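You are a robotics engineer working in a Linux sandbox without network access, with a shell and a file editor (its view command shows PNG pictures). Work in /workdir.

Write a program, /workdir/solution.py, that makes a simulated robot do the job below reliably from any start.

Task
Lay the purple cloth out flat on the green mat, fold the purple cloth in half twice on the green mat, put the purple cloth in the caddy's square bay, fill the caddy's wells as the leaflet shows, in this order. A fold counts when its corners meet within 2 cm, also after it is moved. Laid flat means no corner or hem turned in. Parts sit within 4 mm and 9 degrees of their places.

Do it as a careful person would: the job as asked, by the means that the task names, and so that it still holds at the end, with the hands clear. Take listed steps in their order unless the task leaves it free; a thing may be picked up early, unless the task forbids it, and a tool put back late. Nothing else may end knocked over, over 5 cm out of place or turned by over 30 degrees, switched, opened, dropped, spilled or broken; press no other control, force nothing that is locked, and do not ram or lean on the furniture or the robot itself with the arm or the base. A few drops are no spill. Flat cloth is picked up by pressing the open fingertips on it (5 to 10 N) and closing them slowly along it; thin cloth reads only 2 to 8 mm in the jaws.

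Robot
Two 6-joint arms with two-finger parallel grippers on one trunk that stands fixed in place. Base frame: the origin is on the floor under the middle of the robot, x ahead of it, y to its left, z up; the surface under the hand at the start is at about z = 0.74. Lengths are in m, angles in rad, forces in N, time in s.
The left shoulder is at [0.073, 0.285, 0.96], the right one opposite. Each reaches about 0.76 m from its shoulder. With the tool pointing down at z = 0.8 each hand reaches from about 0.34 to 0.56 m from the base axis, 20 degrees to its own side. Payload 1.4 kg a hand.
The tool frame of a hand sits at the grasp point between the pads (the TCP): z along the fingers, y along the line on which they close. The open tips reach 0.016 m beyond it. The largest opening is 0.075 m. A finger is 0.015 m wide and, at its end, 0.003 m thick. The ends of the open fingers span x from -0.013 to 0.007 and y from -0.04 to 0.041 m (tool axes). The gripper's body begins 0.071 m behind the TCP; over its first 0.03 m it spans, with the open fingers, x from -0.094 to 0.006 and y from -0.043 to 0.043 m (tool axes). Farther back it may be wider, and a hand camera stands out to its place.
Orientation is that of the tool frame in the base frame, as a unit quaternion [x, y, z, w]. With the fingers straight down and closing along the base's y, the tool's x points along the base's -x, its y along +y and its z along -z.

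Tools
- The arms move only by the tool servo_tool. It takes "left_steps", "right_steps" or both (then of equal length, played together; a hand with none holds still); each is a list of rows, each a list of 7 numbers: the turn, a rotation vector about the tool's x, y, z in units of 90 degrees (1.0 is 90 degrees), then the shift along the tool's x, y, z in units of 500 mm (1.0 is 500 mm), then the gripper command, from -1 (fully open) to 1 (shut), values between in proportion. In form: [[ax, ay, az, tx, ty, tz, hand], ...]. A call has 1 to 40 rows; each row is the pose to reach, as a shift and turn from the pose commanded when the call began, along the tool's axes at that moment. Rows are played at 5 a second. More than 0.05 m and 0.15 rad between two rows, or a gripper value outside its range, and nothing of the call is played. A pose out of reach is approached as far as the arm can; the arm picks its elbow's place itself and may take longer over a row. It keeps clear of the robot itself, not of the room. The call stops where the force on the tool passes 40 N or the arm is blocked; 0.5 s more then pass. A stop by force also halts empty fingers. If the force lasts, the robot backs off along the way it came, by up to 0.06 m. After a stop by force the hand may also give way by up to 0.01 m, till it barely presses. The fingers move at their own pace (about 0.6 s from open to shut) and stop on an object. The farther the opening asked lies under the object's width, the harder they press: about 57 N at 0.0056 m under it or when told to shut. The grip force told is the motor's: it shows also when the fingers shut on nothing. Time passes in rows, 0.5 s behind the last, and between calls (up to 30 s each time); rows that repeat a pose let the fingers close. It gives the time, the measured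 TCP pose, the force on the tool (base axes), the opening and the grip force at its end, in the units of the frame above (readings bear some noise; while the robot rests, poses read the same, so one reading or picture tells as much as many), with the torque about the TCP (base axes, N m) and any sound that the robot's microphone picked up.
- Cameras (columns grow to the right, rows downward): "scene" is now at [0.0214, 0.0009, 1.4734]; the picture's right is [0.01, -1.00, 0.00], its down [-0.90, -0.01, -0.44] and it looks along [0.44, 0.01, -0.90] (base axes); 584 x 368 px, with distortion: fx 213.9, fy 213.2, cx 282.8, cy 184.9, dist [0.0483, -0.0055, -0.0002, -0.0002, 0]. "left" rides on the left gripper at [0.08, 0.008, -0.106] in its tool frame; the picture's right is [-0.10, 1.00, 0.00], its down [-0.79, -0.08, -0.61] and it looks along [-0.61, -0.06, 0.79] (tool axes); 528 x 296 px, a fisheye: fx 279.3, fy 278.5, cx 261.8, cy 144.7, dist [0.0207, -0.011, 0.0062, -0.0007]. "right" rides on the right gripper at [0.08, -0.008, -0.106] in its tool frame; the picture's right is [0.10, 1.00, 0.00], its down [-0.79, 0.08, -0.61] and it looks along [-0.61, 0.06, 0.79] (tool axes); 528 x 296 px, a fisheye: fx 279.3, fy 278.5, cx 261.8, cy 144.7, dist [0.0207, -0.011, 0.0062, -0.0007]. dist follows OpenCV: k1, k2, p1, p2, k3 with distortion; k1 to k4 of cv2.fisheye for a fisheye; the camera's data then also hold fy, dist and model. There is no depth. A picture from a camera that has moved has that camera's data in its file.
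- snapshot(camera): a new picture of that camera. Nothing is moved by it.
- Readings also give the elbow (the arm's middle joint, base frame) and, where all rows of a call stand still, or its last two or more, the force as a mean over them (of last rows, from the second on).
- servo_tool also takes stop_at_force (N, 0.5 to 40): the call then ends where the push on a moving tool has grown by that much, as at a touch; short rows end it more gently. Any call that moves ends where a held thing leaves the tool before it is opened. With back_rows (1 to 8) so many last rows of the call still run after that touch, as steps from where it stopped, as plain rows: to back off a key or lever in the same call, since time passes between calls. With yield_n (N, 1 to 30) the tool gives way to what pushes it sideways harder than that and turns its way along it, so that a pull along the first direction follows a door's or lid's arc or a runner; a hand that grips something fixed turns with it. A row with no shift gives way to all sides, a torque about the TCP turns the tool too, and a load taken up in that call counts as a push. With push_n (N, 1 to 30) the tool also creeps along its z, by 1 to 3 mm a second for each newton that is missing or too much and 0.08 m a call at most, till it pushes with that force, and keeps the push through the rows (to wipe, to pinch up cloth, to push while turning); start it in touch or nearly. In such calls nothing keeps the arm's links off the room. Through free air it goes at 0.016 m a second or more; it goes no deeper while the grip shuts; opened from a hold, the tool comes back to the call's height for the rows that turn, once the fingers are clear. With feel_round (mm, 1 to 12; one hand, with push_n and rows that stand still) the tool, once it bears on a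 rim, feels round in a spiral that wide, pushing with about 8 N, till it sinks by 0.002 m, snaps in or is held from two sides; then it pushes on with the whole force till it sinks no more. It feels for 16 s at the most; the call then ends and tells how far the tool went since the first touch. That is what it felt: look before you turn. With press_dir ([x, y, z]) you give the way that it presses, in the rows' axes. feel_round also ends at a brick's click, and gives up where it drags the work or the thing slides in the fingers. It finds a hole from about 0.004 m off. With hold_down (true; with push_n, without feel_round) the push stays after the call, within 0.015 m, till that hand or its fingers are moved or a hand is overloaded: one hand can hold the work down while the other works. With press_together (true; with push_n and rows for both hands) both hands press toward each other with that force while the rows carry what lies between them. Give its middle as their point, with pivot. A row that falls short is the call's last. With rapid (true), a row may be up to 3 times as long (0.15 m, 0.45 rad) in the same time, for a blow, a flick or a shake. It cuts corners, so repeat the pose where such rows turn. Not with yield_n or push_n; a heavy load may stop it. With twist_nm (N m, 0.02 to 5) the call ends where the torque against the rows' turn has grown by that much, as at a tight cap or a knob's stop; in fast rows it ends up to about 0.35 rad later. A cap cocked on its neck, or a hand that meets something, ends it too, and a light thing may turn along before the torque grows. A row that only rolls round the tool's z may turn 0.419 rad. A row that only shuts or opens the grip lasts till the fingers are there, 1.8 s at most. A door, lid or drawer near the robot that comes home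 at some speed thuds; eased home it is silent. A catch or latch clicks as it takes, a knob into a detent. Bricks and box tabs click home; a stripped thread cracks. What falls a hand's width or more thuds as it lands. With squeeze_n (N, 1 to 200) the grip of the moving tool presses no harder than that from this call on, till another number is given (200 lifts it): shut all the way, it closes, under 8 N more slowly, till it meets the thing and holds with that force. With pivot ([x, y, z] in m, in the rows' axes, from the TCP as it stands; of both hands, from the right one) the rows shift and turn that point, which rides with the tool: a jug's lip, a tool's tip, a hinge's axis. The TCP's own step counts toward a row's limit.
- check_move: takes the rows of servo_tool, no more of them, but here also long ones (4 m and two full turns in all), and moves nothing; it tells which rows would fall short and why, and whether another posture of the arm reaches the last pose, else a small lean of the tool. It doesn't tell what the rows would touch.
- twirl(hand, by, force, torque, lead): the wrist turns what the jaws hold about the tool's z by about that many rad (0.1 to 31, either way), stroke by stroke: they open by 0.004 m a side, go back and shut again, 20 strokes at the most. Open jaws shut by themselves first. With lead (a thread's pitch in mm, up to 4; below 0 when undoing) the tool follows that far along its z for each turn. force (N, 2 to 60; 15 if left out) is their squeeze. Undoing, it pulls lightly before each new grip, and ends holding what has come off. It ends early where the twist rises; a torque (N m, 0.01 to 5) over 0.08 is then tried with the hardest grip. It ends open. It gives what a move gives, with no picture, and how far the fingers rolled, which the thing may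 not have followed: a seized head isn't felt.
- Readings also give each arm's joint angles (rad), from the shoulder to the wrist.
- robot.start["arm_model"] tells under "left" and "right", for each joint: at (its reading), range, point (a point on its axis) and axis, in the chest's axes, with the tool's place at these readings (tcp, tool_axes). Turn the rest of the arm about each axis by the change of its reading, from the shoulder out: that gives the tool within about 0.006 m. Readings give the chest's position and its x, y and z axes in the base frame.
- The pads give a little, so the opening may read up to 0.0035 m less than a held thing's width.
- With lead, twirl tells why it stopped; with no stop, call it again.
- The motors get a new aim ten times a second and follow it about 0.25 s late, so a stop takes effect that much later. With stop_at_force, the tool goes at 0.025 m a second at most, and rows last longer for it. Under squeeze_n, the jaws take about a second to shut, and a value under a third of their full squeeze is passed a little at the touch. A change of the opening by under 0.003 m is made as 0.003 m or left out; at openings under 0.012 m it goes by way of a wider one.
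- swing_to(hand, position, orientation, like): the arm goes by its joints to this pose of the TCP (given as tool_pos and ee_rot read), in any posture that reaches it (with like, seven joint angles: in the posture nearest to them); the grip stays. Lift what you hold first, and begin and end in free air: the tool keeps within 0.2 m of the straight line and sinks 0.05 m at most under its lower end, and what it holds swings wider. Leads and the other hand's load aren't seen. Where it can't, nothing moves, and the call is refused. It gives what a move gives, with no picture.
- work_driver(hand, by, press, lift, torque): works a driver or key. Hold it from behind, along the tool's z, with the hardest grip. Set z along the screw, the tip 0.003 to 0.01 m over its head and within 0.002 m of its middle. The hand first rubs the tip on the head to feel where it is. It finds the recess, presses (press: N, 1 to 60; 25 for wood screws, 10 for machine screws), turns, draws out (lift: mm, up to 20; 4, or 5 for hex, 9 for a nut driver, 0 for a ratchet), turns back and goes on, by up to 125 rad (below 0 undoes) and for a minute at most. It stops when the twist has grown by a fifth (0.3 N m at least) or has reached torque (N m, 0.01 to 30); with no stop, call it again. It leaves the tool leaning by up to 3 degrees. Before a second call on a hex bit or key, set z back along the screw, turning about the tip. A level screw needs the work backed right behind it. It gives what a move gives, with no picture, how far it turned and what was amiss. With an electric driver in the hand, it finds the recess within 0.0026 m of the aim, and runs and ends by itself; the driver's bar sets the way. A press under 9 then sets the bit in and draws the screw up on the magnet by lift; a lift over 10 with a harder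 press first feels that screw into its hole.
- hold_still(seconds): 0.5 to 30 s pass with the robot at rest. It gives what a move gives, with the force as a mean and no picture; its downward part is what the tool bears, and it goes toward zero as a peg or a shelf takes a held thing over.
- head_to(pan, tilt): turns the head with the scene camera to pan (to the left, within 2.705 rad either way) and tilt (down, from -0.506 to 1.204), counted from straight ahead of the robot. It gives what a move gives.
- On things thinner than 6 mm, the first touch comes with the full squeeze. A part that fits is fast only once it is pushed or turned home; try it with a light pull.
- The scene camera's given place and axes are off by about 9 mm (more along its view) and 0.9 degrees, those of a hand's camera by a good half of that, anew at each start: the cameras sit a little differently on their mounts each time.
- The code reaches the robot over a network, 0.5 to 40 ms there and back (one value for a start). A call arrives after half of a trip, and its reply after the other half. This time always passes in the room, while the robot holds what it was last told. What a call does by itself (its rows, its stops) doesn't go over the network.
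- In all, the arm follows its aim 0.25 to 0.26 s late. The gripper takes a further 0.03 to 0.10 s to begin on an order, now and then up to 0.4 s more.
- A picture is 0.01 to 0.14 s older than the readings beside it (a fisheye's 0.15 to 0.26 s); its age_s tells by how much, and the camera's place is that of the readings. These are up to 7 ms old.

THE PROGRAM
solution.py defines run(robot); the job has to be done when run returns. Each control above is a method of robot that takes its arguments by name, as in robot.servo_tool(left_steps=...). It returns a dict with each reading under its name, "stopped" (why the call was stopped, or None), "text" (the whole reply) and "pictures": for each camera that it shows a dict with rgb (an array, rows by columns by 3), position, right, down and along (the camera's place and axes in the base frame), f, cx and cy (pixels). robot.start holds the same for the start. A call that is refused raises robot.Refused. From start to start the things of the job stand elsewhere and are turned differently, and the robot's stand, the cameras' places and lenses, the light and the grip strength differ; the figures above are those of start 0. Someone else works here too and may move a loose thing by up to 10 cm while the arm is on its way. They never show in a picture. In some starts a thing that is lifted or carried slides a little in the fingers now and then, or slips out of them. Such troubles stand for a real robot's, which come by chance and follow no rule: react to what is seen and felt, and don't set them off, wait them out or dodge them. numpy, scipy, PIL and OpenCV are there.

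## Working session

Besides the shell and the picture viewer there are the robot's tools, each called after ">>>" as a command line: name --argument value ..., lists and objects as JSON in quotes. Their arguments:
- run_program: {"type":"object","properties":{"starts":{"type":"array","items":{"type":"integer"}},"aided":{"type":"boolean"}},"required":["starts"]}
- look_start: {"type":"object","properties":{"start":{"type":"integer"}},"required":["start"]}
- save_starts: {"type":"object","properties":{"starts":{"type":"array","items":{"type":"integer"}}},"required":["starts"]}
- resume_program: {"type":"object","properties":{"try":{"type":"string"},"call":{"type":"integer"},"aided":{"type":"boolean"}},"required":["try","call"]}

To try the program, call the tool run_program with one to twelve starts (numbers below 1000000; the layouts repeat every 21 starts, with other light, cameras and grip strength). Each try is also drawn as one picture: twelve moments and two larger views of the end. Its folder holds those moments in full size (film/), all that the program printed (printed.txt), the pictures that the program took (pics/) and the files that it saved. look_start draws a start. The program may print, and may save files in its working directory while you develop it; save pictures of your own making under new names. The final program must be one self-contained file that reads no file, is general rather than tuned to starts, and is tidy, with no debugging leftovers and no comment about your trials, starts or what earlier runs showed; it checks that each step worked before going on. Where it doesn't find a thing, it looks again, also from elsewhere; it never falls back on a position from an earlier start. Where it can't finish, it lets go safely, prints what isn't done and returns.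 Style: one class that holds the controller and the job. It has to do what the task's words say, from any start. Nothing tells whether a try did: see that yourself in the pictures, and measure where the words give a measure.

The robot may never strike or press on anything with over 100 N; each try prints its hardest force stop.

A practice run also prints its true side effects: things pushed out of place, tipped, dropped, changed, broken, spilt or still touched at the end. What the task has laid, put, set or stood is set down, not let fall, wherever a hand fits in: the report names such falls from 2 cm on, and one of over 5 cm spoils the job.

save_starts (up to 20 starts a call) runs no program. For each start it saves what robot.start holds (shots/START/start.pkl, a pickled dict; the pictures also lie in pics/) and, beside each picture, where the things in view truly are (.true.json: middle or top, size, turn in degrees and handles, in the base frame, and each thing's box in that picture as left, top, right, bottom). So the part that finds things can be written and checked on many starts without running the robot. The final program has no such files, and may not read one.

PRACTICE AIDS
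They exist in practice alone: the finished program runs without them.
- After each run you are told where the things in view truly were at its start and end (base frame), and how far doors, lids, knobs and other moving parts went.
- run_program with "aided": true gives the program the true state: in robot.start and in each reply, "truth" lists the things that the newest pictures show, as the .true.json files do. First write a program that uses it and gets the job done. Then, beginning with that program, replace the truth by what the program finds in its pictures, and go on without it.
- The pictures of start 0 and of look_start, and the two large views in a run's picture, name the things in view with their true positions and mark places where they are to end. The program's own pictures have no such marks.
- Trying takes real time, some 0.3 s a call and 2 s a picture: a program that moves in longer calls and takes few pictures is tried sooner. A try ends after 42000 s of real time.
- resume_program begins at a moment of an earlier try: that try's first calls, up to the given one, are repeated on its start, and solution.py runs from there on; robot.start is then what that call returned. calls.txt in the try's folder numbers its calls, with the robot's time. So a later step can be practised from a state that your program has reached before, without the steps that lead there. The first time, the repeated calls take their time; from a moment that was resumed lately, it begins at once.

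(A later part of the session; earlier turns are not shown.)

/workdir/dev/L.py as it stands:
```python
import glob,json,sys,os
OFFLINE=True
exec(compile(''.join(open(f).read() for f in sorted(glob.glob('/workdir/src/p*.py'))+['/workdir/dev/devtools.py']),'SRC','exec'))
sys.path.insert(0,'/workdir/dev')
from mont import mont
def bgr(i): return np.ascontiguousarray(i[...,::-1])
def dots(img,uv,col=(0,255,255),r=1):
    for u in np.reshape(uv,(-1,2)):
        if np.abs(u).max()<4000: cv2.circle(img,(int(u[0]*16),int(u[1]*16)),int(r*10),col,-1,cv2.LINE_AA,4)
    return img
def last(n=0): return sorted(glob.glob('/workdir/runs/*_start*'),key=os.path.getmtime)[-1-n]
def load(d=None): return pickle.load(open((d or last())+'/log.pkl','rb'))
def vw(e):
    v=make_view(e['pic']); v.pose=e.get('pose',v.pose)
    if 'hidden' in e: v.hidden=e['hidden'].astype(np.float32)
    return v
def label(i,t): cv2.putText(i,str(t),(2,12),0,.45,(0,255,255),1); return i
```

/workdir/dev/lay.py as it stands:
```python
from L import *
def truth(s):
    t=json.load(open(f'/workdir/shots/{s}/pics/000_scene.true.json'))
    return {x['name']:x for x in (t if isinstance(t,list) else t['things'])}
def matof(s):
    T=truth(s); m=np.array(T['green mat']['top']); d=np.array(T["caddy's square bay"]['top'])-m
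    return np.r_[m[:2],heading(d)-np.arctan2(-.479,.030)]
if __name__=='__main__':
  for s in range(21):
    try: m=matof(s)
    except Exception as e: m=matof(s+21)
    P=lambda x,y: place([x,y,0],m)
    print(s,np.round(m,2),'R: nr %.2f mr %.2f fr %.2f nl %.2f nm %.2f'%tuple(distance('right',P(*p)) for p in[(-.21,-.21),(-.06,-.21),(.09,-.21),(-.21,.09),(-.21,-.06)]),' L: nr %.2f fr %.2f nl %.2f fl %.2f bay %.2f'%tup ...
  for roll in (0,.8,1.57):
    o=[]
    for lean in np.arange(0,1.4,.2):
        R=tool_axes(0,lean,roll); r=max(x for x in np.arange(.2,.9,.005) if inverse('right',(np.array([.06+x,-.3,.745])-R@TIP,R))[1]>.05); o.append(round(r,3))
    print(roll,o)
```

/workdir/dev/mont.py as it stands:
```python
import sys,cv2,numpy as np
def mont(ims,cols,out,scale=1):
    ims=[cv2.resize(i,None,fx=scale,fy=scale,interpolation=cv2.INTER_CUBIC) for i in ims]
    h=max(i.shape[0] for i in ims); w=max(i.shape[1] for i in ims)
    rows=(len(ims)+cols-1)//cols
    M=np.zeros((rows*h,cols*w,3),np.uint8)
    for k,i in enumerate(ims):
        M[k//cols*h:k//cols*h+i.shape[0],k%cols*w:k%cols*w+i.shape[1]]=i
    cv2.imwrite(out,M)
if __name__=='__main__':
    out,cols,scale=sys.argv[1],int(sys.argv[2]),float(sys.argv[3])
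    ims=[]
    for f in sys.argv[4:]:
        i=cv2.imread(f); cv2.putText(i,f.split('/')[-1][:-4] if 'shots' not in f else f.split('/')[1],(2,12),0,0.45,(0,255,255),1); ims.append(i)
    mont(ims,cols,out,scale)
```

```bash
cd /workdir && cat src/p3z_world.py && cat dev/devtools.py dev/e60.py dev/e70.py dev/e71.py dev/e75.py dev/half.py dd.sh d3.sh
```

```text
    # ---- The things on the table -------------------------------------------------------
    def fit_caddy(self, view, reaches, rings=0):
        """Moves the caddy's frame onto its edges in a picture."""
        frame, given = self.caddy, view.pose

        def pose_for(change):
            return place(local(given[0], frame + change), frame), about_z(-change[2]) @ given[1]

        change, _, count = search_edges(view, pose_for, lambda eye: caddy_edges(frame, eye, self.seated),
                                        np.array([0.008, 0.008, 0.05]), reaches, rings)
        if count >= 20:
            self.caddy = frame + change
        self.poses.update({part: (self.well(part), np.eye(3)) for part in self.seated})

    def measure_caddy(self):
        """Refines the caddy's frame in a hand picture that also shows the mat."""
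        self.rise("right")
        self.swing({"right": self.viewpoint("right", place([0, CADDY_HALF[1], WALL_Z], self.caddy), 0.38, 0, 0.885, 0.4)})
        view = self.look("right", ("mat",))
        self.fit_caddy(view, (9, 5, 2.5), 4)
        self.register("right", view, ("mat", "caddy"))
        self.fit_caddy(view, (2.5,))

    def well(self, part):
        return place(at_height(WELLS[part.well], WELL_Z), self.caddy)

    def survey_table(self):
        """Finds the caddy and the loose parts from the head."""
        self.park()
        for aside in (0.0, -0.5, 0.4):
            view = self.scene(aside)
            guess = caddy_guess(view, self.mat)
            if guess is not None:
                if self.caddy is None or (np.abs(guess - self.caddy) > [0.018, 0.018, 0.1]).any():
                    self.caddy = guess
                    self.fit_caddy(view, (3, 2.5, 2.5), 4)
                    self.measure_caddy()
                self.find_parts(view)
                return view
        raise Trouble("the caddy is not to be seen")

    def table_spots(self, step):
        """The spots on the table, short of the leaflet, at which a part may be."""
        spots = grid(self.mat, np.arange(-0.274, 0.2, step), np.arange(-0.76, 0.22, step), TABLE_Z).reshape(-1, 3)
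        return spots[gap_to_box(local(spots, self.caddy), *LEAFLET_ROOM) > 0.01]

    def resting(self, part, spots):
        """The spots at the height at which the part rests there: on the table, on the caddy or in a well."""
        inside = local(spots, self.caddy)[:, :2]
        wells = np.delete(WELLS, [other.well for other in self.seated], 0)
        wells = wells[wells[:, 2] > part.radius]
        heights = np.select([(cdist(inside, wells[:, :2]) < wells[:, 2] - part.radius + 0.002).any(1),
                             gap_to_box(inside, -CADDY_HALF, CADDY_HALF) > 0, inside[:, 1] > BAY_MIDDLE[1] - BAY_HALF],
                            [WELL_Z, TABLE_Z, STACK_Z], BLOCK_Z)
        return np.c_[spots[:, :2], heights]

    def find_parts(self, view):
        """Gives each loose part the pose in which it fits the picture best, the clearest part first."""
        table, guesses = self.table_spots(0.004), {}
        for part in self.loose():
            spots, lost = self.resting(part, table), part in self.lost
            spots = spots if lost else spots[spots[:, 2] == TABLE_Z]
            guesses[part] = misfits, _, _ = part_guesses([view], part, spots, np.arange(0, 6.2, 0.35) if lost else ())
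            if part in self.poses:
                misfits += np.interp(np.linalg.norm((spots - spot_under(part, self.poses[part]))[:, :2], axis=1),
                                     [0.005, 0.02, 0.12, 0.3], [0, 0.02, 0.04, 0.08])
            for spot in self.lost.get(part, ()):
                misfits += 0.06 * (np.linalg.norm(spots - spot, axis=1) < 0.025)
        for part in self.seated + [None] * len(guesses):
            if part is None:
                part = min(guesses, key=lambda part: guesses[part][0].min())
                misfits, feet, postures = guesses.pop(part)
                posture, spot = np.unravel_index(misfits.argmin(), misfits.shape)
                self.poses[part] = feet[posture][spot], postures[posture]
            for other, (misfits, feet, postures) in guesses.items():
                for row, foot, axes in zip(misfits, feet, postures):
                    core = foot + np.array([0.15, 0.5, 0.85])[:, None, None] * other.height * axes[:, 2]
                    row[gap_to_part(core, part, self.poses[part]).min(0) < other.radius - 0.006] = 1

    def lose(self, part, *spots):
        """Notes that a part may now lie anywhere; if it was sought so before, also the spots where it is not."""
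        self.lost[part] = self.lost[part] + spots if part in self.lost else ()

    def loose(self):
        return [part for part in PARTS if part not in self.seated]

    def clearance(self, pose, opening, moved=()):
        """How far the fingers, and how far the rest of the hand, stay from the things on the table.

        `moved` gives the pose of a part that is between the fingers.
        """
        gaps, moved = [], dict(moved)
        for points, fingers in zip(hand_points(round(opening, 3)), (True, False)):
            points = pose[0] + points @ pose[1].T
            inside = local(points, self.caddy)
            top = [CADDY_HALF[0], BAY_MIDDLE[1] - BAY_HALF, BLOCK_Z] if fingers else [*CADDY_HALF, WALL_Z]
            gap = [gap_to_box(inside, [*-CADDY_HALF, 0], top), points[:, 2] - TABLE_Z + fingers,
                   gap_to_box(inside - np.outer(inside[:, 2] - TABLE_Z, [0.35, 0, 0]), *LEAFLET_ROOM)]
            gap += [gap_to_part(points, part, pose) for part, pose in {**self.poses, **moved}.items() if not (fingers and part in moved)]
            gaps.append(np.min(gap))
        return gaps

# ======== development harness ========
import pickle, os, sys, time, traceback
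np.set_printoptions(precision=4,suppress=True,linewidth=170)
_dbg=open('dbg.txt','w') if not globals().get('OFFLINE') else sys.stdout
import builtins
def D(*a): builtins.print(*a,file=_dbg,flush=True)
if not globals().get('OFFLINE'): print=lambda t: D(t.replace('Trying again, as ','')[:-1])
class Spy:
    def __init__(s,robot): s.r=robot; s.start=robot.start; s.Refused=robot.Refused; s.n=0; s.pics=[]; s.lag=[]; s.truth={}; s.take(robot.start); s.job=None
    def take(s,r):
        for t in r.get('truth') or []: s.truth[t['name']]=t
    def __getattr__(s,k):
        def f(**a):
            r=getattr(s.r,k)(**a); s.n+=1; s.take(r)
            if k=='servo_tool': s.lag+=[np.r_[SIDE[h],len(a[h+'_steps']),s.job.command[h],np.delete(r[h+'_joint angles'],2),r[h+'_force'],r[h+'_tool_pos']] for h in SIDE if h+'_steps' in a and h not in s.job.adrift and not r['stopped']]
            if k=='snapshot': s.pics.append(dict(n=s.n,cam=a['camera'],pic=r['pictures'][a['camera']],reply={k:v for k,v in s.job.reply.items() if k!='pictures'},truth=r.get('truth')))
            elif r.get('stopped') or any('out of reach' in x for x in r): D('!%d'%s.n,(r.get('stopped') or '').split(';')[0][15:].replace(' (right hand):','r').replace(' (left hand):','l').replace('the ','')[:22],*[x[0]+':'+r[x].split(': ')[-1].replace('the arm would ','')[:17] for x in r if 'out of reach' in x])
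            if 'blocked' in (r.get('stopped') or ''): D(r['stopped'],r['left_force'],r['right_force'],r['left_tool_pos'],r['left_joint angles'],s.job.command['left'])
            return r
        return f
def state(j): return {k:({PARTS.index(p):f for p,f in v.items()} if k=='poses' else [PARTS.index(p) for p in v] if k=='seated' else v) for k,v in j.__dict__.items() if k not in('robot','reply','held','ruled_out','lost','last_view','lay_flat','bite')}
def mark(j,tag):
    pickle.dump(state(j),open(f'state_{tag}.pkl','wb')); D('MARK',tag,j.robot.n,'t',round(j.reply['t']))
def restore(j,path):
    j.adrift=set(); j.__dict__.update(pickle.load(open(path,'rb')))
    j.poses={PARTS[i]:f for i,f in j.poses.items()}; j.poses.update({PARTS[i]:(f,np.eye(3)) for i,f in j.__dict__.pop('feet',{}).items()}); j.seated=[PARTS[i] for i in j.seated]
    if j.gaze is None: j.gaze=j.pan=heading(place([0,-.2,0],j.mat))
    if 'aim' in j.__dict__: j.command={h:inverse(h,p)[0] for h,p in j.__dict__.pop('aim').items()}
def keep(j,view,tag=''):
    [e for e in j.robot.pics if e['pic']['rgb'] is view.rgb][0].update(pose=view.pose,tag=tag,hidden=view.hidden>0,tool=getattr(view,'tool',None),mat=j.mat,caddy=j.caddy); return view
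def true_mat(j):
    T=j.robot.truth; m=np.array(T['green mat']['top']); d=np.array(T["caddy's square bay"]['top'])-m
    if not hasattr(j,'tm'): j.tm=np.r_[m[:2],heading(d)-np.arctan2(-.479,.030)]
    return j.tm
def mine(j,P): return place(local(P,true_mat(j)),j.mat)
def cloth(j,tag=''):
    keep(j,j.scene(),tag); c=j.robot.truth.get('purple cloth')
    if c: D(tag,'corners',np.round(local(c['own_corners'],true_mat(j))*1e3).astype(int).tolist(),'open',c['lies_open'],'top',c['top_z']); return mine(j,c['own_corners'])
def run(robot):
    spy=Spy(robot); j=Packer(spy); spy.job=j
    try: experiment(j)
    except Exception as e: D('EXC',repr(e),[f'{f.name}:{f.lineno}' for f in traceback.extract_tb(e.__traceback__) if f.name not in('g','run')])
    np.save('lag.npy',spy.lag); pickle.dump(spy.pics,open('log.pkl','wb')); mark(j,'end'); robot.head_to(pan=2.5,tilt=-.4)
    with suppress(Exception): j.rise(*SIDE); j.swing({h:(arm_base(h)+[0,.4*SIDE[h],.25],tool_axes(1.6*SIDE[h],1.3)) for h in SIDE})
    [robot.snapshot(camera=c) for c in('scene','left','right')]
hook('plan_towing',after=lambda j,r,h,*a: setattr(j,'pt',h[0]+'%.1f'%r[0][1][2,0]))
hook('stow',after=lambda j,r,*a: D(j.pt))
_g=Packer.grip
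def g2(j,o,*a,**k):
    r=_g(j,o,*a,**k); n=traceback.extract_stack()[-2].name
    if n in('scoop_corner','nip_corner') and 0 in o.values(): D(n[0]+'%.1f'%(1e3*j.width(list(o)[0])))
    return r
Packer.grip=g2
hook('bite',after=lambda j,r,g,*a,**k: D('w'+'/'.join('%.1f'%(1e3*j.width(h)) for h in g)))
def experiment(j):
    if j.reply['t']>1:
        V=nextv(); globals().update(V.get('G',{})); back(j,*V['at']); j.folds=V.get('folds',j.folds); lf=j.lay_flat; j.lay_flat=lambda: (setattr(j,'lay_flat',lf),j.survey_cloth())[1]
    else: begin(j)
    j.pack_cloth(); D("C"+ii(local(TT(j)[2],j.caddy)[:2]-BAY_MIDDLE),j.robot.truth["purple cloth"]["top_z"])
    if FULL: D('PARTS'); mark(j,'parts'); j.fill_wells(); j.survey_cloth()
def closeups(j,h,tag):
    j.snapshot('scene'); T=TT(j); c=T.mean(0); eye,lens=j.mount[h]; j.rise(h)
    for az,slant,away in ((0,0,.17),(2.36,.5,.19),(2.36,.9,.2),(-.78,.6,.19)):
        d=-(np.sin(slant)*towards(j.mat[2]+az)+np.cos(slant)*UP); best=None
        for roll,v in product(np.arange(0,6.28,.2),(-.35,-.2,-.05)):
            s=unit(lens@[0,v,1]); ax=turn(roll*d)@Rotation.align_vectors([d],[s])[0].as_matrix(); tip=c-ax@(eye+away*s-TIP)
            m=inverse(h,(tip-ax@TIP,ax))[1]
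            if tip[2]>.79 and min(j.clearance((tip,ax),.075))>.02 and (best is None or m>best[0]): best=m,(tip,ax)
        if best and best[0]>.05:
            j.rise(h); j.swing({h:best[1]},{h:.075}); keep(j,j.look(h),'XU%s%.1f'%(tag,slant))
    j.park(h)
hook('stow',before=lambda j,s: closeups(j,'left','m'),after=lambda j,r,s: closeups(j,'right','b'))
def stroke(j,h,f,at,d,V):
    j.snapshot('scene'); T0=TT(j); p=at_height(T0[3]+about_z(f)@[*at,0],V.get('z',.752)+(h=='right')*.004); pose=j.reach(h,p,jaw_axes(f+np.pi/2,0,0,better_flipped(h,(p,f+np.pi/2))),.15)
    j.hover({h:pose},0,.03); j.touch_down({h:pose},V.get('F',4.),.018); F=j.reply[h+'_force'][2]; q=j.pose(h)[0]; v=about_z(f)@[*d,0]
    pt,ax,_=forward(h,j.command[h])
    for k in range(6):
        rest=(q+v-j.pose(h)[0])*[1,1,0]
        if np.linalg.norm(rest)<.003: break
        j.play({h:[inverse(h,(pt+rest*s,ax))[0] for s in(.33,.66,1)]}); pt=pt+rest
    q2=j.pose(h)[0]; F2=j.reply[h+'_force']; j.rise(h,z=.82); j.snapshot('scene')
    D(ii(np.array(at)),'F%.0f/%.0f z%.0f'%(F,F2[2],1e3*q[2]),ii((q2-q)@about_z(f)),*['%s%d/%d'%(n,*np.round(1e3*x[:2])) for n,x in zip('ABCD',(TT(j)-T0)@about_z(f))])
def strokes(j,h,f):
    for V in STROKES:
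        for d in V['d']: stroke(j,h,f,V.get('at',(.03,-.03)),d,V)
    gaps(j); j.park(h)
STROKES=[dict(d=[(.012,0),(0,.012),(-.012,0),(0,-.012)]),dict(at=(.012,-.012),d=[(0,.012),(.012,0),(0,-.012),(-.012,0)])]
hook('stow',after=lambda j,r,s: strokes(j,'right',j.caddy[2]))
TR=[]; SPLIT=('fold_second',)
def trace(j,tag,cam='scene'):
    v=j.snapshot(cam); j.robot.pics.pop(); c=j.robot.truth['purple cloth']
    TR.append(dict(tag=tag,T=TT(j),q={h:j.pose(h) for h in SIDE},w={h:j.width(h) for h in SIDE},F={h:j.reply[h+'_force'] for h in SIDE},top=c['top_z'],mat=j.mat,caddy=j.caddy,im=v.rgb,cam=cam,mount=j.mount.get(cam)))
    pickle.dump(TR,open('trace.pkl','wb'))
def _st(): return [f.name for f in traceback.extract_stack() if f.name not in('g','g2','<lambda>','_st','cy2','gr2','se2')]
_cy=Packer.carry
def cy2(j,routes,*a):
    s=_st()[-1]
    if s not in('fold_second','tow_strip','stow','lift_layers'): return _cy(j,routes,*a)
    (h,r),=routes.items()
    if s in SPLIT:
        for i,p in enumerate(r): _cy(j,{h:[p]},*a); trace(j,s[:4]+str(i),h); TR[-1]['goal']=p
    else: _cy(j,routes,*a); trace(j,s[:4],h); TR[-1]['goal']=r[-1]
Packer.carry=cy2
hook('bite',before=lambda j,g,*a: j.folds and trace(j,'pre%d'%j.folds),after=lambda j,r,g,*a: j.folds and (trace(j,'bit%d'%j.folds,list(g)[0]),TR[-1].update(pin=r)))
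hook('slip_out',before=lambda j,h,o: trace(j,'set'+_st()[-1][:4],h),after=lambda j,r,h,o: trace(j,'out'+_st()[-1][:4],h))
hook('grip',after=lambda j,r,o,*a,**k: _st()[-1]=='slip_out' and trace(j,'opn'+_st()[-2][:4],list(o)[0]))
hook('survey_cloth',after=lambda j,s: j.folds==2 and trace(j,'sur'))
FULL=False
#!/bin/bash
cd /workdir; for d in $(ls -dt runs/*_start* | head -$(( $1>14?14:$1 )) | tac); do echo -n "${d:5:3}s${d#*start} "; grep -v "MARK\|^cad" $d/dbg.txt | tr '\n' ';' | cut -c1-${2:-300}; done; date +%T
#!/bin/bash
cd /workdir; python3 - "$@" <<'P'
import sys,glob,os,re
for d in sorted(glob.glob('runs/*_start*'),key=os.path.getmtime)[-int(sys.argv[1]):]:
    t=open(d+'/dbg.txt').read().replace('the ','').replace(' bottle',''); a,_,b=t.partition('PARTS')
    a=';'.join(l.strip() for l in a.split('\n') if l.strip() and not re.match('cad|WRONG|MARK',l))
    dips=len(re.findall(r'^n\d+\(',b,re.M))
    b=';'.join(l.strip() for l in b.split('\n') if l.strip() and not re.match(r'cad|WRONG|#|l\d|n\d|-?\d|OK|CADDY',l))
    print(d[5:].replace('_start','s'),a[:620],'|| dips',dips,b[:330].replace('MARK end ','@'))
P
```

```bash
cd /workdir && ls -d runs/*_start* | sed 's/_start.*//' | uniq -c | tail -22 | tr '\n' ' '; df -h . | tail -1; cat dev/t88.py; cat dev/cl.py; nproc; free -g | head -2
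```

```text
      1 runs/184       1 runs/185       1 runs/186       1 runs/187       1 runs/188       1 runs/189       1 runs/190       1 runs/191       1 runs/192       1 runs/193       1 runs/194       1 runs/195       1 runs/196       1 runs/197       1 runs/198      12 runs/199      10 runs/200       6 runs/201      12 runs/202      12 runs/203      12 runs/204       8 runs/205 /dev/vda        252G   21G   61G  26% /
from lay import *
from mont import *
import sys
ims=[]
for d in sorted(sum([glob.glob('/workdir/runs/'+p) for p in sys.argv[1].split(',')],[])):
    s=int(d.split('start')[1])%21
    try: tm=matof(s)
    except Exception: tm=matof(s+21)
    for e in load(d):
        if e.get('tag','').startswith(tuple(sys.argv[2].split(','))):
            v=vw(e); T=place(local([x for x in e['truth'] if x['name']=='purple cloth'][0]['own_corners'],tm),e['mat']); P=project(v,T); c=P.mean(0); k=2.2; H=72
            A=np.array([[k,0,k*(H-c[0])],[0,k,k*(H-c[1])]]); im=cv2.warpAffine(np.clip(v.rgb[...,::-1]*1.5,0,255).astype(np.uint8),A,(int(2*H*k),)*2,flags=cv2.INTER_CUBIC)
            for n,p in zip('ABCD',P): q=(A@[*p,1]).astype(int); cv2.circle(im,tuple(q),1,(0,255,255),-1); cv2.putText(im,n,tuple(q+[3,0]),0,.3,(0,255,255))
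            cv2.putText(im,d.split('start')[1]+' '+e['tag'],(2,10),0,.35,(0,255,255)); ims.append(im)
mont(ims,int(sys.argv[3]),'/workdir/view/a.png',float(sys.argv[4]))
import glob
def M(j,x,y,z=.742): return place([x,y,z],j.mat)
def mm(j,P): return np.round(local(P,j.mat)*1e3).astype(int).tolist()
def rep(j,h,tag=''):
    R=j.pose(h)[1]
    D(tag,h,'tip',mm(j,j.pose(h)[0]),'w %.1f'%(1e3*j.width(h)),'F',j.reply[h+'_force'],'y_z %.2f x_z %.2f'%(R[2,1],R[2,0]),'n',j.robot.n)
def variant(): return eval(open('/workdir/dev/variant.txt').read())
def back(j,run,tag):
    restore(j,f'/workdir/runs/{run}/state_{tag}.pkl')
    for e in pickle.load(open(f'/workdir/runs/{run}/log.pkl','rb')): j.robot.truth.update({t['name']:t for t in e['truth'] or [] if 'cloth' not in t['name'] and t['name'] not in j.robot.truth})
def tc(j,tag):
    c=j.robot.truth['purple cloth']; P=np.round(local(c['own_corners'],true_mat(j))*1e3).astype(int)
    D(tag,P.tolist(),'open',c['lies_open'],'top',c['top_z']); return P
def hook(name,before=None,after=None):
    f=getattr(Packer,name)
    def g(j,*a,**k):
        if before: before(j,*a,**k)
        r=f(j,*a,**k)
        if after: after(j,r,*a,**k)
        return r
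    setattr(Packer,name,g)
def who(): return [f.name for f in traceback.extract_stack() if f.name not in('g','<lambda>','who','look','scene','<dictcomp>','<listcomp>')][-1]
hook('look',after=lambda j,v,h,*a,**k: keep(j,v,who()+' '+h[0]+str(j.robot.n)))
hook('scene',after=lambda j,v,*a,**k: keep(j,v,'scene'+str(j.robot.n)))
def nextv():
    V=variant(); n=int(open('/workdir/dev/count.txt').read()); open('/workdir/dev/count.txt','w').write(str(n+1)); D(V[n%len(V)].get('n',n)); return V[n%len(V)]
def gaps(j,tag):
    c=j.robot.truth['purple cloth']; P=np.round(local(c['own_corners'],true_mat(j))*1e3).astype(int)[:,:2]
    if tag=='f1': D(tag,'A-D',*(P[0]-P[3]),'B-C',*(P[1]-P[2]),'top',c['top_z'])
    else: D(tag,'C',*P[2],'A',*(P[0]-P[2]),'B',*(P[1]-P[2]),'D',*(P[3]-P[2]),'MAX',round(cdist(P,P).max()),'top',c['top_z'])
2
               total        used        free      shared  buff/cache   available
Mem:               3           0           3           0           0           3
```

```bash
cd /workdir && grep -n "^def \|^class " src/p1_geo.py src/p2_vis.py && sed -n '/^def make_view/,/^def hand_mask/p' src/p2_vis.py | head -90
```

```text
src/p1_geo.py:3:def turn(vector):
src/p1_geo.py:7:def turn_of(matrix):
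src/p1_geo.py:11:def about_x(angle):
src/p1_geo.py:16:def about_y(angle):
src/p1_geo.py:21:def about_z(angle):
src/p1_geo.py:26:def unit(vector):
src/p1_geo.py:30:def wrap(angle, period=2 * np.pi):
src/p1_geo.py:34:def heading(vector):
src/p1_geo.py:38:def towards(angle):
src/p1_geo.py:42:def at_height(point, z):
src/p1_geo.py:46:def place(points, frame):
src/p1_geo.py:51:def local(points, frame):
src/p1_geo.py:55:def hem_frame(corners):
src/p1_geo.py:60:def hem_spot(hand, offset, facing):
src/p1_geo.py:66:def towing_track(start, trailing, end, oversteer):
src/p1_geo.py:78:def tool_axes(facing, lean=0.0, roll=0.0):
src/p1_geo.py:83:def jaw_axes(closing, tilt=0.0, lean=0.0, flipped=False):
src/p1_geo.py:88:def holding_pose(foot, height, facing, lean):
src/p1_geo.py:94:def between(start, end, share):
src/p1_geo.py:99:def stride(start, end, length, angle):
src/p1_geo.py:104:def gap_to_robot(pose):
src/p1_geo.py:111:def arm_base(hand):
src/p1_geo.py:115:def bearing(hand, point):
src/p1_geo.py:119:def distance(hand, point):
src/p1_geo.py:123:def better_flipped(hand, *stations):
src/p1_geo.py:129:def forward(hand, q):
src/p1_geo.py:150:def inverse(hand, pose):
src/p1_geo.py:169:def true_pose(hand, q, errors, slopes=False):
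src/p1_geo.py:190:def camera_on_tool(hand, shift):
src/p1_geo.py:197:def compose(outer, inner):
src/p1_geo.py:201:def nudged(pose, change):
src/p1_geo.py:205:def outline(corners, step, closed=True, trim=0.0):
src/p1_geo.py:219:def hand_points(opening):
src/p1_geo.py:231:def gap_to_box(points, low, high):
src/p1_geo.py:236:def gap_to_part(points, part, pose):
src/p1_geo.py:243:def lying_axes(angle):
src/p1_geo.py:248:def spot_under(part, pose):
src/p1_geo.py:253:def arm_points(hand, q):
src/p2_vis.py:3:def half_level(core, strength):
src/p2_vis.py:11:def make_view(picture):
src/p2_vis.py:33:def project(view, points, pose=None):
src/p2_vis.py:50:def rays(view, pixels):
src/p2_vis.py:59:def on_plane(view, pixels, z):
src/p2_vis.py:64:def sample(image, pixels, outside=0):
src/p2_vis.py:72:def grid(frame, xs, ys, z):
src/p2_vis.py:77:def image_normals(view, points, directions, pose=None):
src/p2_vis.py:84:def find_edges(view, pixels, normals, reach, kind):
src/p2_vis.py:120:def match_edges(view, edges, reach, pose=None):
src/p2_vis.py:131:def mat_edges(frame):
src/p2_vis.py:136:def caddy_edges(frame, eye, seated=()):
src/p2_vis.py:161:def finger_edges(opening):
src/p2_vis.py:170:def hand_mask(view, mount, opening):
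src/p2_vis.py:181:def fit_edges(view, pose_for, edges_for, spread, reaches, blur=0.4, start=0.0):
src/p2_vis.py:202:def search_edges(view, pose_for, edges_for, spread, reaches, rings):
src/p2_vis.py:209:def cloth_shape(view, frame, xs, ys, z):
src/p2_vis.py:238:def hem_shadow(view, a, b):
src/p2_vis.py:251:def cloth_near(view, point, half=0.08):
src/p2_vis.py:259:def corner_near(view, point, outward, within=0.035):
src/p2_vis.py:269:def outer_corner(view, point, facing, side):
src/p2_vis.py:277:def edge_near(view, point, inward):
src/p2_vis.py:283:def corner_at(corner, z):
src/p2_vis.py:289:def cloth_box(shape, yaw):
src/p2_vis.py:302:def caddy_guess(view, mat):
src/p2_vis.py:319:def part_radius(part, share):
src/p2_vis.py:323:def edge_field(view, blur):
src/p2_vis.py:331:def part_misfit(view, part, feet, axis):
src/p2_vis.py:368:def part_guesses(views, part, spots, headings):
src/p2_vis.py:380:def part_mask(view, part, pose):
src/p2_vis.py:390:def part_edges(part, eye):
src/p2_vis.py:406:def fit_part(view, part, pose, spread, reach=0.005):
def make_view(picture):
    """A picture with its lens, its pose and colour measures that do not depend on the light."""
    image = cv2.GaussianBlur(picture["rgb"].astype(np.float32), (0, 0), 0.8)
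    logs, value = np.log(image + 6), image.mean(2)
    red, blue = logs[..., 0] - logs[..., 1], logs[..., 2] - logs[..., 1]
    fisheye, palest = picture["model"] == "fisheye", image.min(2) >= np.percentile(image.min(2), 98.5)
    cast = np.clip([np.median(red[palest]), np.median(blue[palest])], *np.multiply((-1, 1), 0.1 if fisheye else 0.5))
    grey = (np.abs(red - cast[0]) < 0.25) & (np.abs(blue - cast[1]) < 0.3)
    white = grey & (value >= np.percentile(value[grey], 92)) if grey.any() else ~grey
    red, blue = red - np.median(red[white]), blue - np.median(blue[white])
    colour = image / np.median(image[white], 0)
    axes = Rotation.from_matrix(np.c_[picture["right"], picture["down"], picture["along"]]).as_matrix()
    return SimpleNamespace(
        rgb=picture["rgb"], pose=(np.array(picture["position"], float), axes),
        focal=np.array([picture["f"], picture["fy"]]), centre=np.array([picture["cx"], picture["cy"]]),
        lens=np.array(picture["dist"]), fisheye=fisheye,
        red=red, blue=blue, value=value / np.median(value[white]), colour=colour,
        green=((red < -0.25) & (blue < -0.02) & (blue > red)).astype(np.float32),
        purple=half_level((red > 0.1) & (blue > 0.28) & (blue > red), colour @ np.float32([-0.5, -0.5, 1])),
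        hidden=np.zeros(value.shape, np.float32))


def project(view, points, pose=None):
    eye, axes = pose or view.pose
    seen, k = (np.asarray(points, float) - eye) @ axes, view.lens
    if view.fisheye:
        radius = np.hypot(seen[..., 0], seen[..., 1]) + 1e-12
        angle = np.arctan2(radius, seen[..., 2])
        a2 = np.minimum(angle ** 2, 2.2)
        flat = seen[..., :2] * (angle * (1 + a2 * (k[0] + a2 * (k[1] + a2 * (k[2] + a2 * k[3])))) / radius)[..., None]
    else:
        x, y = np.moveaxis(seen[..., :2] / np.maximum(seen[..., 2:], 1e-3), -1, 0)
        r2 = np.minimum(x * x + y * y, 5)
        gain = 1 + r2 * (k[0] + r2 * (k[1] + r2 * k[4]))
        flat = np.stack([x * gain + 2 * k[2] * x * y + k[3] * (r2 + 2 * x * x),
                         y * gain + k[2] * (r2 + 2 * y * y) + 2 * k[3] * x * y], -1)
    return flat * view.focal + view.centre


def rays(view, pixels):
    flat = (np.asarray(pixels, float).reshape(-1, 2) - view.centre) / view.focal
    if view.fisheye:
        flat = cv2.fisheye.undistortPoints(flat[:, None], np.eye(3), view.lens)[:, 0]
    else:
        flat = cv2.undistortPoints(flat[:, None], np.eye(3), view.lens)[:, 0]
    return unit(np.c_[flat, np.ones(len(flat))]) @ view.pose[1].T


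def on_plane(view, pixels, z):
    ray = rays(view, pixels)
    return view.pose[0] + ray * ((z - view.pose[0][2]) / np.minimum(ray[:, 2], -1e-3))[:, None]


def sample(image, pixels, outside=0):
    shape = pixels.shape[:-1]
    count = pixels.size // 2
    rows = np.resize(np.clip(pixels, -1e4, 1e4).astype(np.float32), (count // 512 + 1, 512, 2))
    values = cv2.remap(image, rows, None, cv2.INTER_LINEAR, borderMode=cv2.BORDER_CONSTANT, borderValue=outside)
    return values.reshape((-1,) + image.shape[2:])[:count].reshape(shape + image.shape[2:])


def grid(frame, xs, ys, z):
    x, y = np.meshgrid(xs, ys, indexing="ij")
    return place(np.stack([x, y, np.full_like(x, z)], -1), frame)


def image_normals(view, points, directions, pose=None):
    """Pixels and outward normals of an outline that runs anticlockwise in the picture."""
    pixels = project(view, points, pose)
    along = unit(project(view, points + 1e-4 * directions, pose) - pixels)
    return pixels, np.c_[-along[:, 1], along[:, 0]]


def find_edges(view, pixels, normals, reach, kind):
    """Looks along each normal for an edge of this kind: where it is, and whether one is there."""
    steps = np.arange(-reach - 4, reach + 4.01, 0.5)
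    line = pixels[:, None] + steps[None, :, None] * normals[:, None]
    value = sample(view.value, line)
    deep, inner, outer, beyond = slice(0, -16), slice(4, -12), slice(12, -4), slice(16, None)
    rise = value[:, 10:-6] - value[:, 6:-10]
    hidden = sample(view.hidden, line, 1) > (0.6 if kind == "part" else 0)
    ok = ~(hidden[:, inner] | hidden[:, outer] | hidden[:, 8:-8])
    cloth_or_mat = sample(view.green + view.purple, line) > 0.5
    if kind == "mat":
        ok &= (sample(view.green, line[:, deep]) > 0.5) & (value[:, beyond] > 1.35 * value[:, deep])
        ok &= (np.abs(sample(view.red, line[:, beyond])) < 0.15) & ~cloth_or_mat[:, beyond]
    elif kind == "rim":
        ok &= (value[:, inner] < 0.55) & (value[:, beyond] > np.maximum(1.5 * value[:, inner], 0.35))
        ok &= (np.abs(sample(view.blue, line[:, beyond])) < 0.15) & ~cloth_or_mat[:, deep]
    elif kind == "well":
```

```bash
cd /workdir && cat dev/lay.py | head -30; sed -n '/^def cloth_shape/,/^def caddy_guess/p' src/p2_vis.py; cd dev; python3 - <<'P'
from lay import *
import glob
for d in sorted(glob.glob('/workdir/runs/199_*')+glob.glob('/workdir/runs/20*')):
    try: t=[e.get('tag') for e in load(d) if e.get('tag','').startswith('XU')]
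    except Exception as ex: t=None
    if t: print(d[14:],len(t),end='; ')
P
```

```text
from L import *
def truth(s):
    t=json.load(open(f'/workdir/shots/{s}/pics/000_scene.true.json'))
    return {x['name']:x for x in (t if isinstance(t,list) else t['things'])}
def matof(s):
    T=truth(s); m=np.array(T['green mat']['top']); d=np.array(T["caddy's square bay"]['top'])-m
    return np.r_[m[:2],heading(d)-np.arctan2(-.479,.030)]
if __name__=='__main__':
  for s in range(21):
    try: m=matof(s)
    except Exception as e: m=matof(s+21)
    P=lambda x,y: place([x,y,0],m)
    print(s,np.round(m,2),'R: nr %.2f mr %.2f fr %.2f nl %.2f nm %.2f'%tuple(distance('right',P(*p)) for p in[(-.21,-.21),(-.06,-.21),(.09,-.21),(-.21,.09),(-.21,-.06)]),' L: nr %.2f fr %.2f nl %.2f fl %.2f bay %.2f'%tuple(distance('left',P(*p)) for p in[(-.21,-.21),(.09,-.21),(-.21,.09),(.09,.09),(.03,-.479)]),'Rbay %.2f'%distance('right',P(.03,-.479)), 'nl x %.2f'%P(-.21,.09)[0])
  for roll in (0,.8,1.57):
    o=[]
    for lean in np.arange(0,1.4,.2):
        R=tool_axes(0,lean,roll); r=max(x for x in np.arange(.2,.9,.005) if inverse('right',(np.array([.06+x,-.3,.745])-R@TIP,R))[1]>.05); o.append(round(r,3))
    print(roll,o)
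def cloth_shape(view, frame, xs, ys, z):
    """The cloth's outline, area and corners within a patch of the table, or None."""
    points, step = grid(frame, xs, ys, z), xs[1] - xs[0]
    pixels = project(view, points)
    hidden = sample(view.hidden, pixels, 1) > 0
    hidden[[0, -1]] = hidden[:, [0, -1]] = True
    mask = ((sample(view.purple, pixels) > 0.5) & ~hidden).astype(np.uint8)
    contours = cv2.findContours(mask, cv2.RETR_EXTERNAL, cv2.CHAIN_APPROX_NONE)[0]
    contour = max(contours, key=cv2.contourArea, default=None)
    if contour is None or cv2.contourArea(contour) * step ** 2 < 0.0004:
        return None
    mask = cv2.drawContours(np.zeros(mask.shape, np.float32), [contour], -1, 1, -1)
    columns, rows = contour[:, 0].T
    disc = cv2.getStructuringElement(cv2.MORPH_ELLIPSE, (2 * round(0.016 / step) + 1,) * 2).astype(np.float32)
    share = cv2.filter2D(mask, -1, disc / disc.sum())[rows, columns]
    inside = cv2.filter2D(mask[..., None] * points, -1, disc / disc.sum())[rows, columns] / share[:, None]
    free = cv2.distanceTransform((~hidden).astype(np.uint8), cv2.DIST_L2, 3)[rows, columns] * step > 0.008
    edge, corners = points[rows, columns], []
    for i in np.argsort(share):
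        near = np.linalg.norm(edge - edge[i], axis=1) < 0.022
        if share[i] > 0.49:
            break
        if free[i] and share[i] <= share[near].min():
            corners.append(Corner(edge[i], unit(at_height(edge[i] - inside[i], 0)), share[i], view.pose[0]))
        free &= ~near
    return SimpleNamespace(edge=edge, corners=corners, area=mask.sum() * step ** 2,
                           middle=points[mask > 0].mean(0), view=view)


def hem_shadow(view, a, b):
    """How clearly a step in brightness, as at a hem that lies on top, runs over the cloth from a to b."""
    share, across = np.linspace(0.1, 0.9, 30)[:, None], unit(np.cross(UP, b - a))
    offsets = np.arange(-0.012, 0.013, 0.004)
    lines = np.array([a + share * (b - a) + (first + share * (last - first) + 4 * bow * share * (1 - share)) * across
                      for first in offsets for last in offsets for bow in offsets])
    pixels = [project(view, lines + offset * across) for offset in (-0.009, -0.003, 0.003, 0.009)]
    steps = np.diff([np.log(sample(view.value, spot) + 0.02) for spot in pixels], axis=0)
    step = np.clip((steps[1] - (steps[0] + steps[2]) / 2) / 0.12, -1, 1)
    inside = cv2.erode(view.purple, np.ones((3, 3), np.uint8))
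    return np.abs((step * sample(inside, pixels[0]) * sample(inside, pixels[3])).mean(1)).max()


def cloth_near(view, point, half=0.08):
    steps = np.arange(-half, half, 0.001)
    shape = cloth_shape(view, (point[0], point[1], 0), steps, steps, point[2])
    if shape is None:
        raise Trouble("the cloth is not where it was expected")
    return shape


def corner_near(view, point, outward, within=0.035):
    """The cloth's corner that points `outward` close to `point`."""
    costs = [(np.linalg.norm(corner.point - point) + 0.3 * corner.share, corner)
             for corner in cloth_near(view, point).corners
             if corner.outward @ outward > 0.6 and np.linalg.norm(corner.point - point) < within]
    if not costs:
        raise Trouble("a corner of the cloth is not where it was expected")
    return min(costs, key=lambda entry: entry[0])[1]


def outer_corner(view, point, facing, side):
    """The near corner, on this side, of a box round all the layers that end close to `point`."""
    for half in (0.06, 0.04):
        edge = local(cloth_near(view, point, half).edge, (0, 0, facing))
        point = place([np.percentile(edge[:, 0], 5), np.percentile(edge[:, 1], 50 + 45 * side), point[2]], (0, 0, facing))
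    return point


def edge_near(view, point, inward):
    """Where a line through `point` along the heading `inward` enters the cloth."""
    edge = local(cloth_near(view, point, 0.035).edge, (*point[:2], inward))
    return point + np.percentile(edge[np.argsort(np.abs(edge[:, 1]))[:32], 0], 20) * towards(inward)


def corner_at(corner, z):
    """The corner moved along its line of sight to another height."""
    ray = corner.point - corner.eye
    return corner._replace(point=corner.eye + ray * (z - corner.eye[2]) / ray[2])


def cloth_box(shape, yaw):
    """The smallest box round the cloth: its frame, its sides, and the cloth's own corners in it.

    The corners come in the order near right, near left, far left, far right.
    """
    turned = np.radians(cv2.minAreaRect(shape.edge[:, :2].astype(np.float32))[2])
    yaw += wrap(turned - yaw, np.pi / 2)
    edge = local(shape.edge, (0, 0, yaw))
    frame = np.r_[place((edge.min(0) + edge.max(0)) / 2, (0, 0, yaw))[:2], yaw]
    corners = shape.edge[(edge[:, :2] @ [[-1, -1, 1, 1], [-1, 1, 1, -1]]).argmax(0)]
    return frame, np.ptp(edge[:, :2], axis=0), corners


def caddy_guess(view, mat):
```

```bash
cd /workdir/dev && cat L.py | head -30; cat mont.py; grep -l "XU" /workdir/runs/*/log.pkl 2>/dev/null | cut -d/ -f4 | tr '\n' ' '; cat ca.py
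```

```text
import glob,json,sys,os
OFFLINE=True
exec(compile(''.join(open(f).read() for f in sorted(glob.glob('/workdir/src/p*.py'))+['/workdir/dev/devtools.py']),'SRC','exec'))
sys.path.insert(0,'/workdir/dev')
from mont import mont
def bgr(i): return np.ascontiguousarray(i[...,::-1])
def dots(img,uv,col=(0,255,255),r=1):
    for u in np.reshape(uv,(-1,2)):
        if np.abs(u).max()<4000: cv2.circle(img,(int(u[0]*16),int(u[1]*16)),int(r*10),col,-1,cv2.LINE_AA,4)
    return img
def last(n=0): return sorted(glob.glob('/workdir/runs/*_start*'),key=os.path.getmtime)[-1-n]
def load(d=None): return pickle.load(open((d or last())+'/log.pkl','rb'))
def vw(e):
    v=make_view(e['pic']); v.pose=e.get('pose',v.pose)
    if 'hidden' in e: v.hidden=e['hidden'].astype(np.float32)
    return v
def label(i,t): cv2.putText(i,str(t),(2,12),0,.45,(0,255,255),1); return i
import sys,cv2,numpy as np
def mont(ims,cols,out,scale=1):
    ims=[cv2.resize(i,None,fx=scale,fy=scale,interpolation=cv2.INTER_CUBIC) for i in ims]
    h=max(i.shape[0] for i in ims); w=max(i.shape[1] for i in ims)
    rows=(len(ims)+cols-1)//cols
    M=np.zeros((rows*h,cols*w,3),np.uint8)
    for k,i in enumerate(ims):
        M[k//cols*h:k//cols*h+i.shape[0],k%cols*w:k%cols*w+i.shape[1]]=i
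    cv2.imwrite(out,M)
if __name__=='__main__':
    out,cols,scale=sys.argv[1],int(sys.argv[2]),float(sys.argv[3])
    ims=[]
    for f in sys.argv[4:]:
        i=cv2.imread(f); cv2.putText(i,f.split('/')[-1][:-4] if 'shots' not in f else f.split('/')[1],(2,12),0,0.45,(0,255,255),1); ims.append(i)
    mont(ims,cols,out,scale)
004_start0 005_start10 005_start18 005_start2 006_start10 007_start10 008_start10 009_start10 010_start10 011_start10 013_start10 014_start10 016_start10 017_start10 018_start10 019_start10 020_start10 021_start10 022_start10 023_start0 023_start11 023_start17 023_start19 023_start3 023_start6 024_start11 024_start19 024_start3 025_start3 026_start3 027_start3 028_start3 030_start3 031_start11 031_start19 031_start24 032_start11 032_start17 032_start19 033_start17 034_start0 034_start11 034_start19 034_start3 036_start0 036_start11 036_start19 036_start3 037_start0 038_start0 038_start19 038_start3 039_start3 040_start11 041_start3 042_start11 043_start0 043_start11 043_start13 043_start19 043_start3 043_start8 044_start11 044_start19 044_start3 044_start8 046_start12 046_start3 046_start8 046_start9 048_start12 048_start17 048_start8 048_start9 049_start1 049_start14 049_start15 049_start16 049_start20 049_start4 050_start12 050_start20 050_start3 050_start5 050_start7 050_start9 051_start0 051_start10 051_start13 051_start19 051_start2 051_start6 052_start7 053_start7 054_start7 055_start7 056_start7 057_start7 058_start7 059_start2 060_start12 061_start22 061_start25 061_start27 061_start29 061_start32 061_start37 062_start29 063_start32 064_start22 064_start29 064_start31 064_start32 064_start33 065_start0 065_start13 065_start4 066_start0 066_start11 066_start19 066_start22 066_start37 066_start4 066_start5 066_start6 068_start11 068_start22 068_start37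 068_start4 068_start5 068_start6 069_start19 069_start4 069_start5 069_start9 070_start19 070_start9 071_start1 071_start19 071_start8 071_start9 072_start0 072_start12 072_start18 072_start3 073_start10 073_start19 073_start8 073_start9 074_start10 074_start19 074_start20 074_start8 075_start19 075_start20 075_start8 076_start19 076_start20 076_start8 077_start8 078_start42 078_start43 078_start44 078_start45 078_start51 078_start53 079_start43 080_start44 081_start44 082_start44 083_start44 084_start44 085_start43 086_start43 087_start53 088_start53 089_start43 090_start43 091_start43 092_start43 093_start43 094_start43 095_start43 096_start44 097_start43 098_start44 099_start54 099_start55 099_start56 099_start57 099_start59 099_start61 099_start62 099_start63 099_start66 099_start68 099_start70 099_start72 100_start56 101_start62 102_start62 103_start61 104_start61 105_start61 106_start61 107_start61 108_start61 109_start61 110_start61 111_start56 112_start59 113_start72 114_start66 115_start62 116_start57 118_start54 118_start55 118_start56 118_start57 118_start59 118_start61 118_start62 118_start63 118_start66 118_start68 118_start70 118_start72 119_start54 119_start55 119_start56 119_start57 119_start59 119_start61 119_start62 119_start63 119_start66 119_start68 119_start70 119_start72 120_start68 121_start68 122_start68 123_start68 124_start68 125_start68 126_start56 127_start55 128_start56 129_start56 130_start56 131_start56 132_start56 133_start56 134_start56 135_start56 136_start72 137_start54 137_start55 137_start56 137_start57 137_start59 137_start61 137_start62 137_start63 137_start66 137_start68 137_start70 137_start72 138_start56 139_start56 140_start56 141_start59 142_start59 143_start54 143_start55 143_start56 143_start57 143_start59 143_start61 143_start62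 143_start63 143_start66 143_start68 144_start56 145_start55 145_start56 145_start57 145_start59 145_start61 145_start63 145_start66 145_start67 145_start68 145_start70 145_start71 145_start72 146_start68 147_start68 148_start68 151_start61 152_start61 153_start61 154_start61 155_start61 156_start100 156_start101 156_start102 156_start103 156_start104 156_start85 156_start86 156_start90 156_start93 156_start94 156_start95 156_start99 157_start103 158_start106 158_start120 159_start105 159_start108 159_start109 159_start111 159_start112 159_start113 159_start114 159_start117 159_start118 159_start122 159_start123 159_start124 160_start111 161_start111 162_start111 163_start111 164_start122 165_start124 166_start113 167_start128 167_start130 167_start131 167_start134 167_start135 167_start136 167_start137 167_start140 167_start142 167_start143 167_start145 167_start146 168_start117 168_start128 168_start130 168_start136 168_start137 168_start140 168_start142 168_start146 170_start128 171_start117 171_start136 171_start137 171_start140 171_start142 171_start146 172_start149 173_start150 173_start151 173_start152 173_start153 173_start154 173_start155 173_start156 173_start157 173_start158 173_start159 173_start160 174_start152 174_start153 174_start154 174_start159 174_start161 174_start162 174_start163 174_start164 174_start165 174_start166 174_start167 174_start168 175_start163 176_start152 177_start152 178_start152 179_start152 180_start152 181_start162 181_start163 181_start166 181_start169 181_start170 181_start171 181_start172 181_start173 181_start174 181_start175 181_start176 181_start180 182_start189 182_start191 182_start193 182_start194 182_start198 182_start199 182_start200 182_start202 182_start204 182_start205 182_start206 182_start208 183_start194 184_start205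 185_start206 186_start194 187_start205 188_start206 189_start194 190_start205 191_start206 192_start194 193_start205 194_start206 195_start194 196_start205 197_start194 198_start205 199_start208 199_start210 199_start212 199_start214 199_start215 199_start219 199_start220 199_start221 199_start223 199_start225 199_start226 199_start227 200_start233 200_start234 200_start235 200_start236 200_start237 200_start239 200_start241 200_start243 200_start245 200_start247 201_start233 201_start234 201_start236 201_start237 201_start241 201_start243 202_start231 202_start232 202_start233 202_start235 202_start238 202_start240 202_start242 202_start244 202_start246 202_start247 202_start249 202_start251 203_start223 203_start231 203_start251 203_start253 203_start255 203_start258 203_start260 203_start262 203_start264 203_start266 203_start268 203_start271 204_start223 204_start231 204_start251 204_start253 204_start255 204_start258 204_start260 204_start262 204_start264 204_start266 204_start268 204_start271 205_start273 205_start274 205_start279 205_start281 205_start285 205_start286 205_start289 205_start291 def TT(j): return mine(j,j.robot.truth['purple cloth']['own_corners'])
def gaps(j,tag=''):
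    P=np.round(local(TT(j),j.mat)*1e3).astype(int)[:,:2]; f=lambda v:'%d/%d'%tuple(v)
    D(tag+('A%s B%s'%(f(P[0]-P[3]),f(P[1]-P[2])) if j.folds==1 else 'A%s B%s D%s M%d'%(f(P[0]-P[2]),f(P[1]-P[2]),f(P[3]-P[2]),round(cdist(P,P).max()))))
def _sc(j,s):
    keep(j,s.view,'Xc%d'%j.folds); n=j.robot.n; pickle.dump(state(j),open(f'state_{n}.pkl','wb')); z=cloth_box(s,j.mat[2])[1]; c=j.robot.truth['purple cloth']; T=TT(j)
    if c['lies_open']>.6: D('@%d'%n,'open',c['lies_open'],'s%.0f'%(1e3*np.linalg.norm(T-np.roll(T,1,0),axis=1).min())+('' if j.lies_flat(s) else ' NOTFLAT'))
    elif j.folds: gaps(j,'@%d '%n+('' if j.looks_folded(s) else 'ODD%s%.2f '%(ii(z),s.area/z.prod())))
hook('survey_cloth',after=_sc)

def begin(j):
    j.park(); j.find_mat(); true_mat(j); TC(j)
    for h in SIDE: j.calibrate(h); j.park(h)
    j.survey_table(); j.sheet=j.best_place([.15,.15],j.sheet_strains)
def bayshot(j):
    h='right'; j.rise(h); j.swing({h:j.viewpoint(h,place([.02,.061,.76],j.caddy),.3)},{h:FULL_OPENING}); keep(j,j.look(h),'XBay')
    D('C'+ii(local(TT(j)[2],j.caddy)[:2]-BAY_MIDDLE),'top',j.robot.truth['purple cloth']['top_z'])
def _t0(j,*a): j.snapshot('left'); j.T0=TT(j)
def _t1(j,r,h,raised,end,shift):
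    T=TT(j); a=local(j.T0,end); b=local(T,r); D('tow%.0f'%(1e3*np.linalg.norm(shift))+ii(local(at_height(r,0),end)[:2])+'%.0fdeg'%np.degrees(r[2]-end[2]))
hook('tow_strip',before=_t0,after=_t1)
```

```bash
cd /workdir/dev; python3 - <<'P'
from lay import *
import glob
for d in sorted(glob.glob('/workdir/runs/19[89]_*')+glob.glob('/workdir/runs/20[0-2]_*')):
    t=[e.get('tag') for e in load(d) if e.get('tag','').startswith('XU')]
    if t: sys.stdout.write('%s %d; '%(d[14:],len(t)))
P
```

```text
(no output)
```

```bash
cd /workdir/dev; python3 - <<'P'
from lay import *
import glob,collections
for r in range(181,206):
    ds=sorted(glob.glob('/workdir/runs/%d_*'%r)); d=ds[0]
    t=[e.get('tag') for e in load(d) if e.get('tag','').startswith('XU')]
    if t: sys.stdout.write('%s %d x%d; '%(d[14:],len(t),len(ds)))
P
```

```text
195_start194 6 x1; 196_start205 5 x1; 
```

```bash
cd /workdir/dev; python3 t88.py '195_*,196_*' XU 4 1.0
```

```text
(no output)
```

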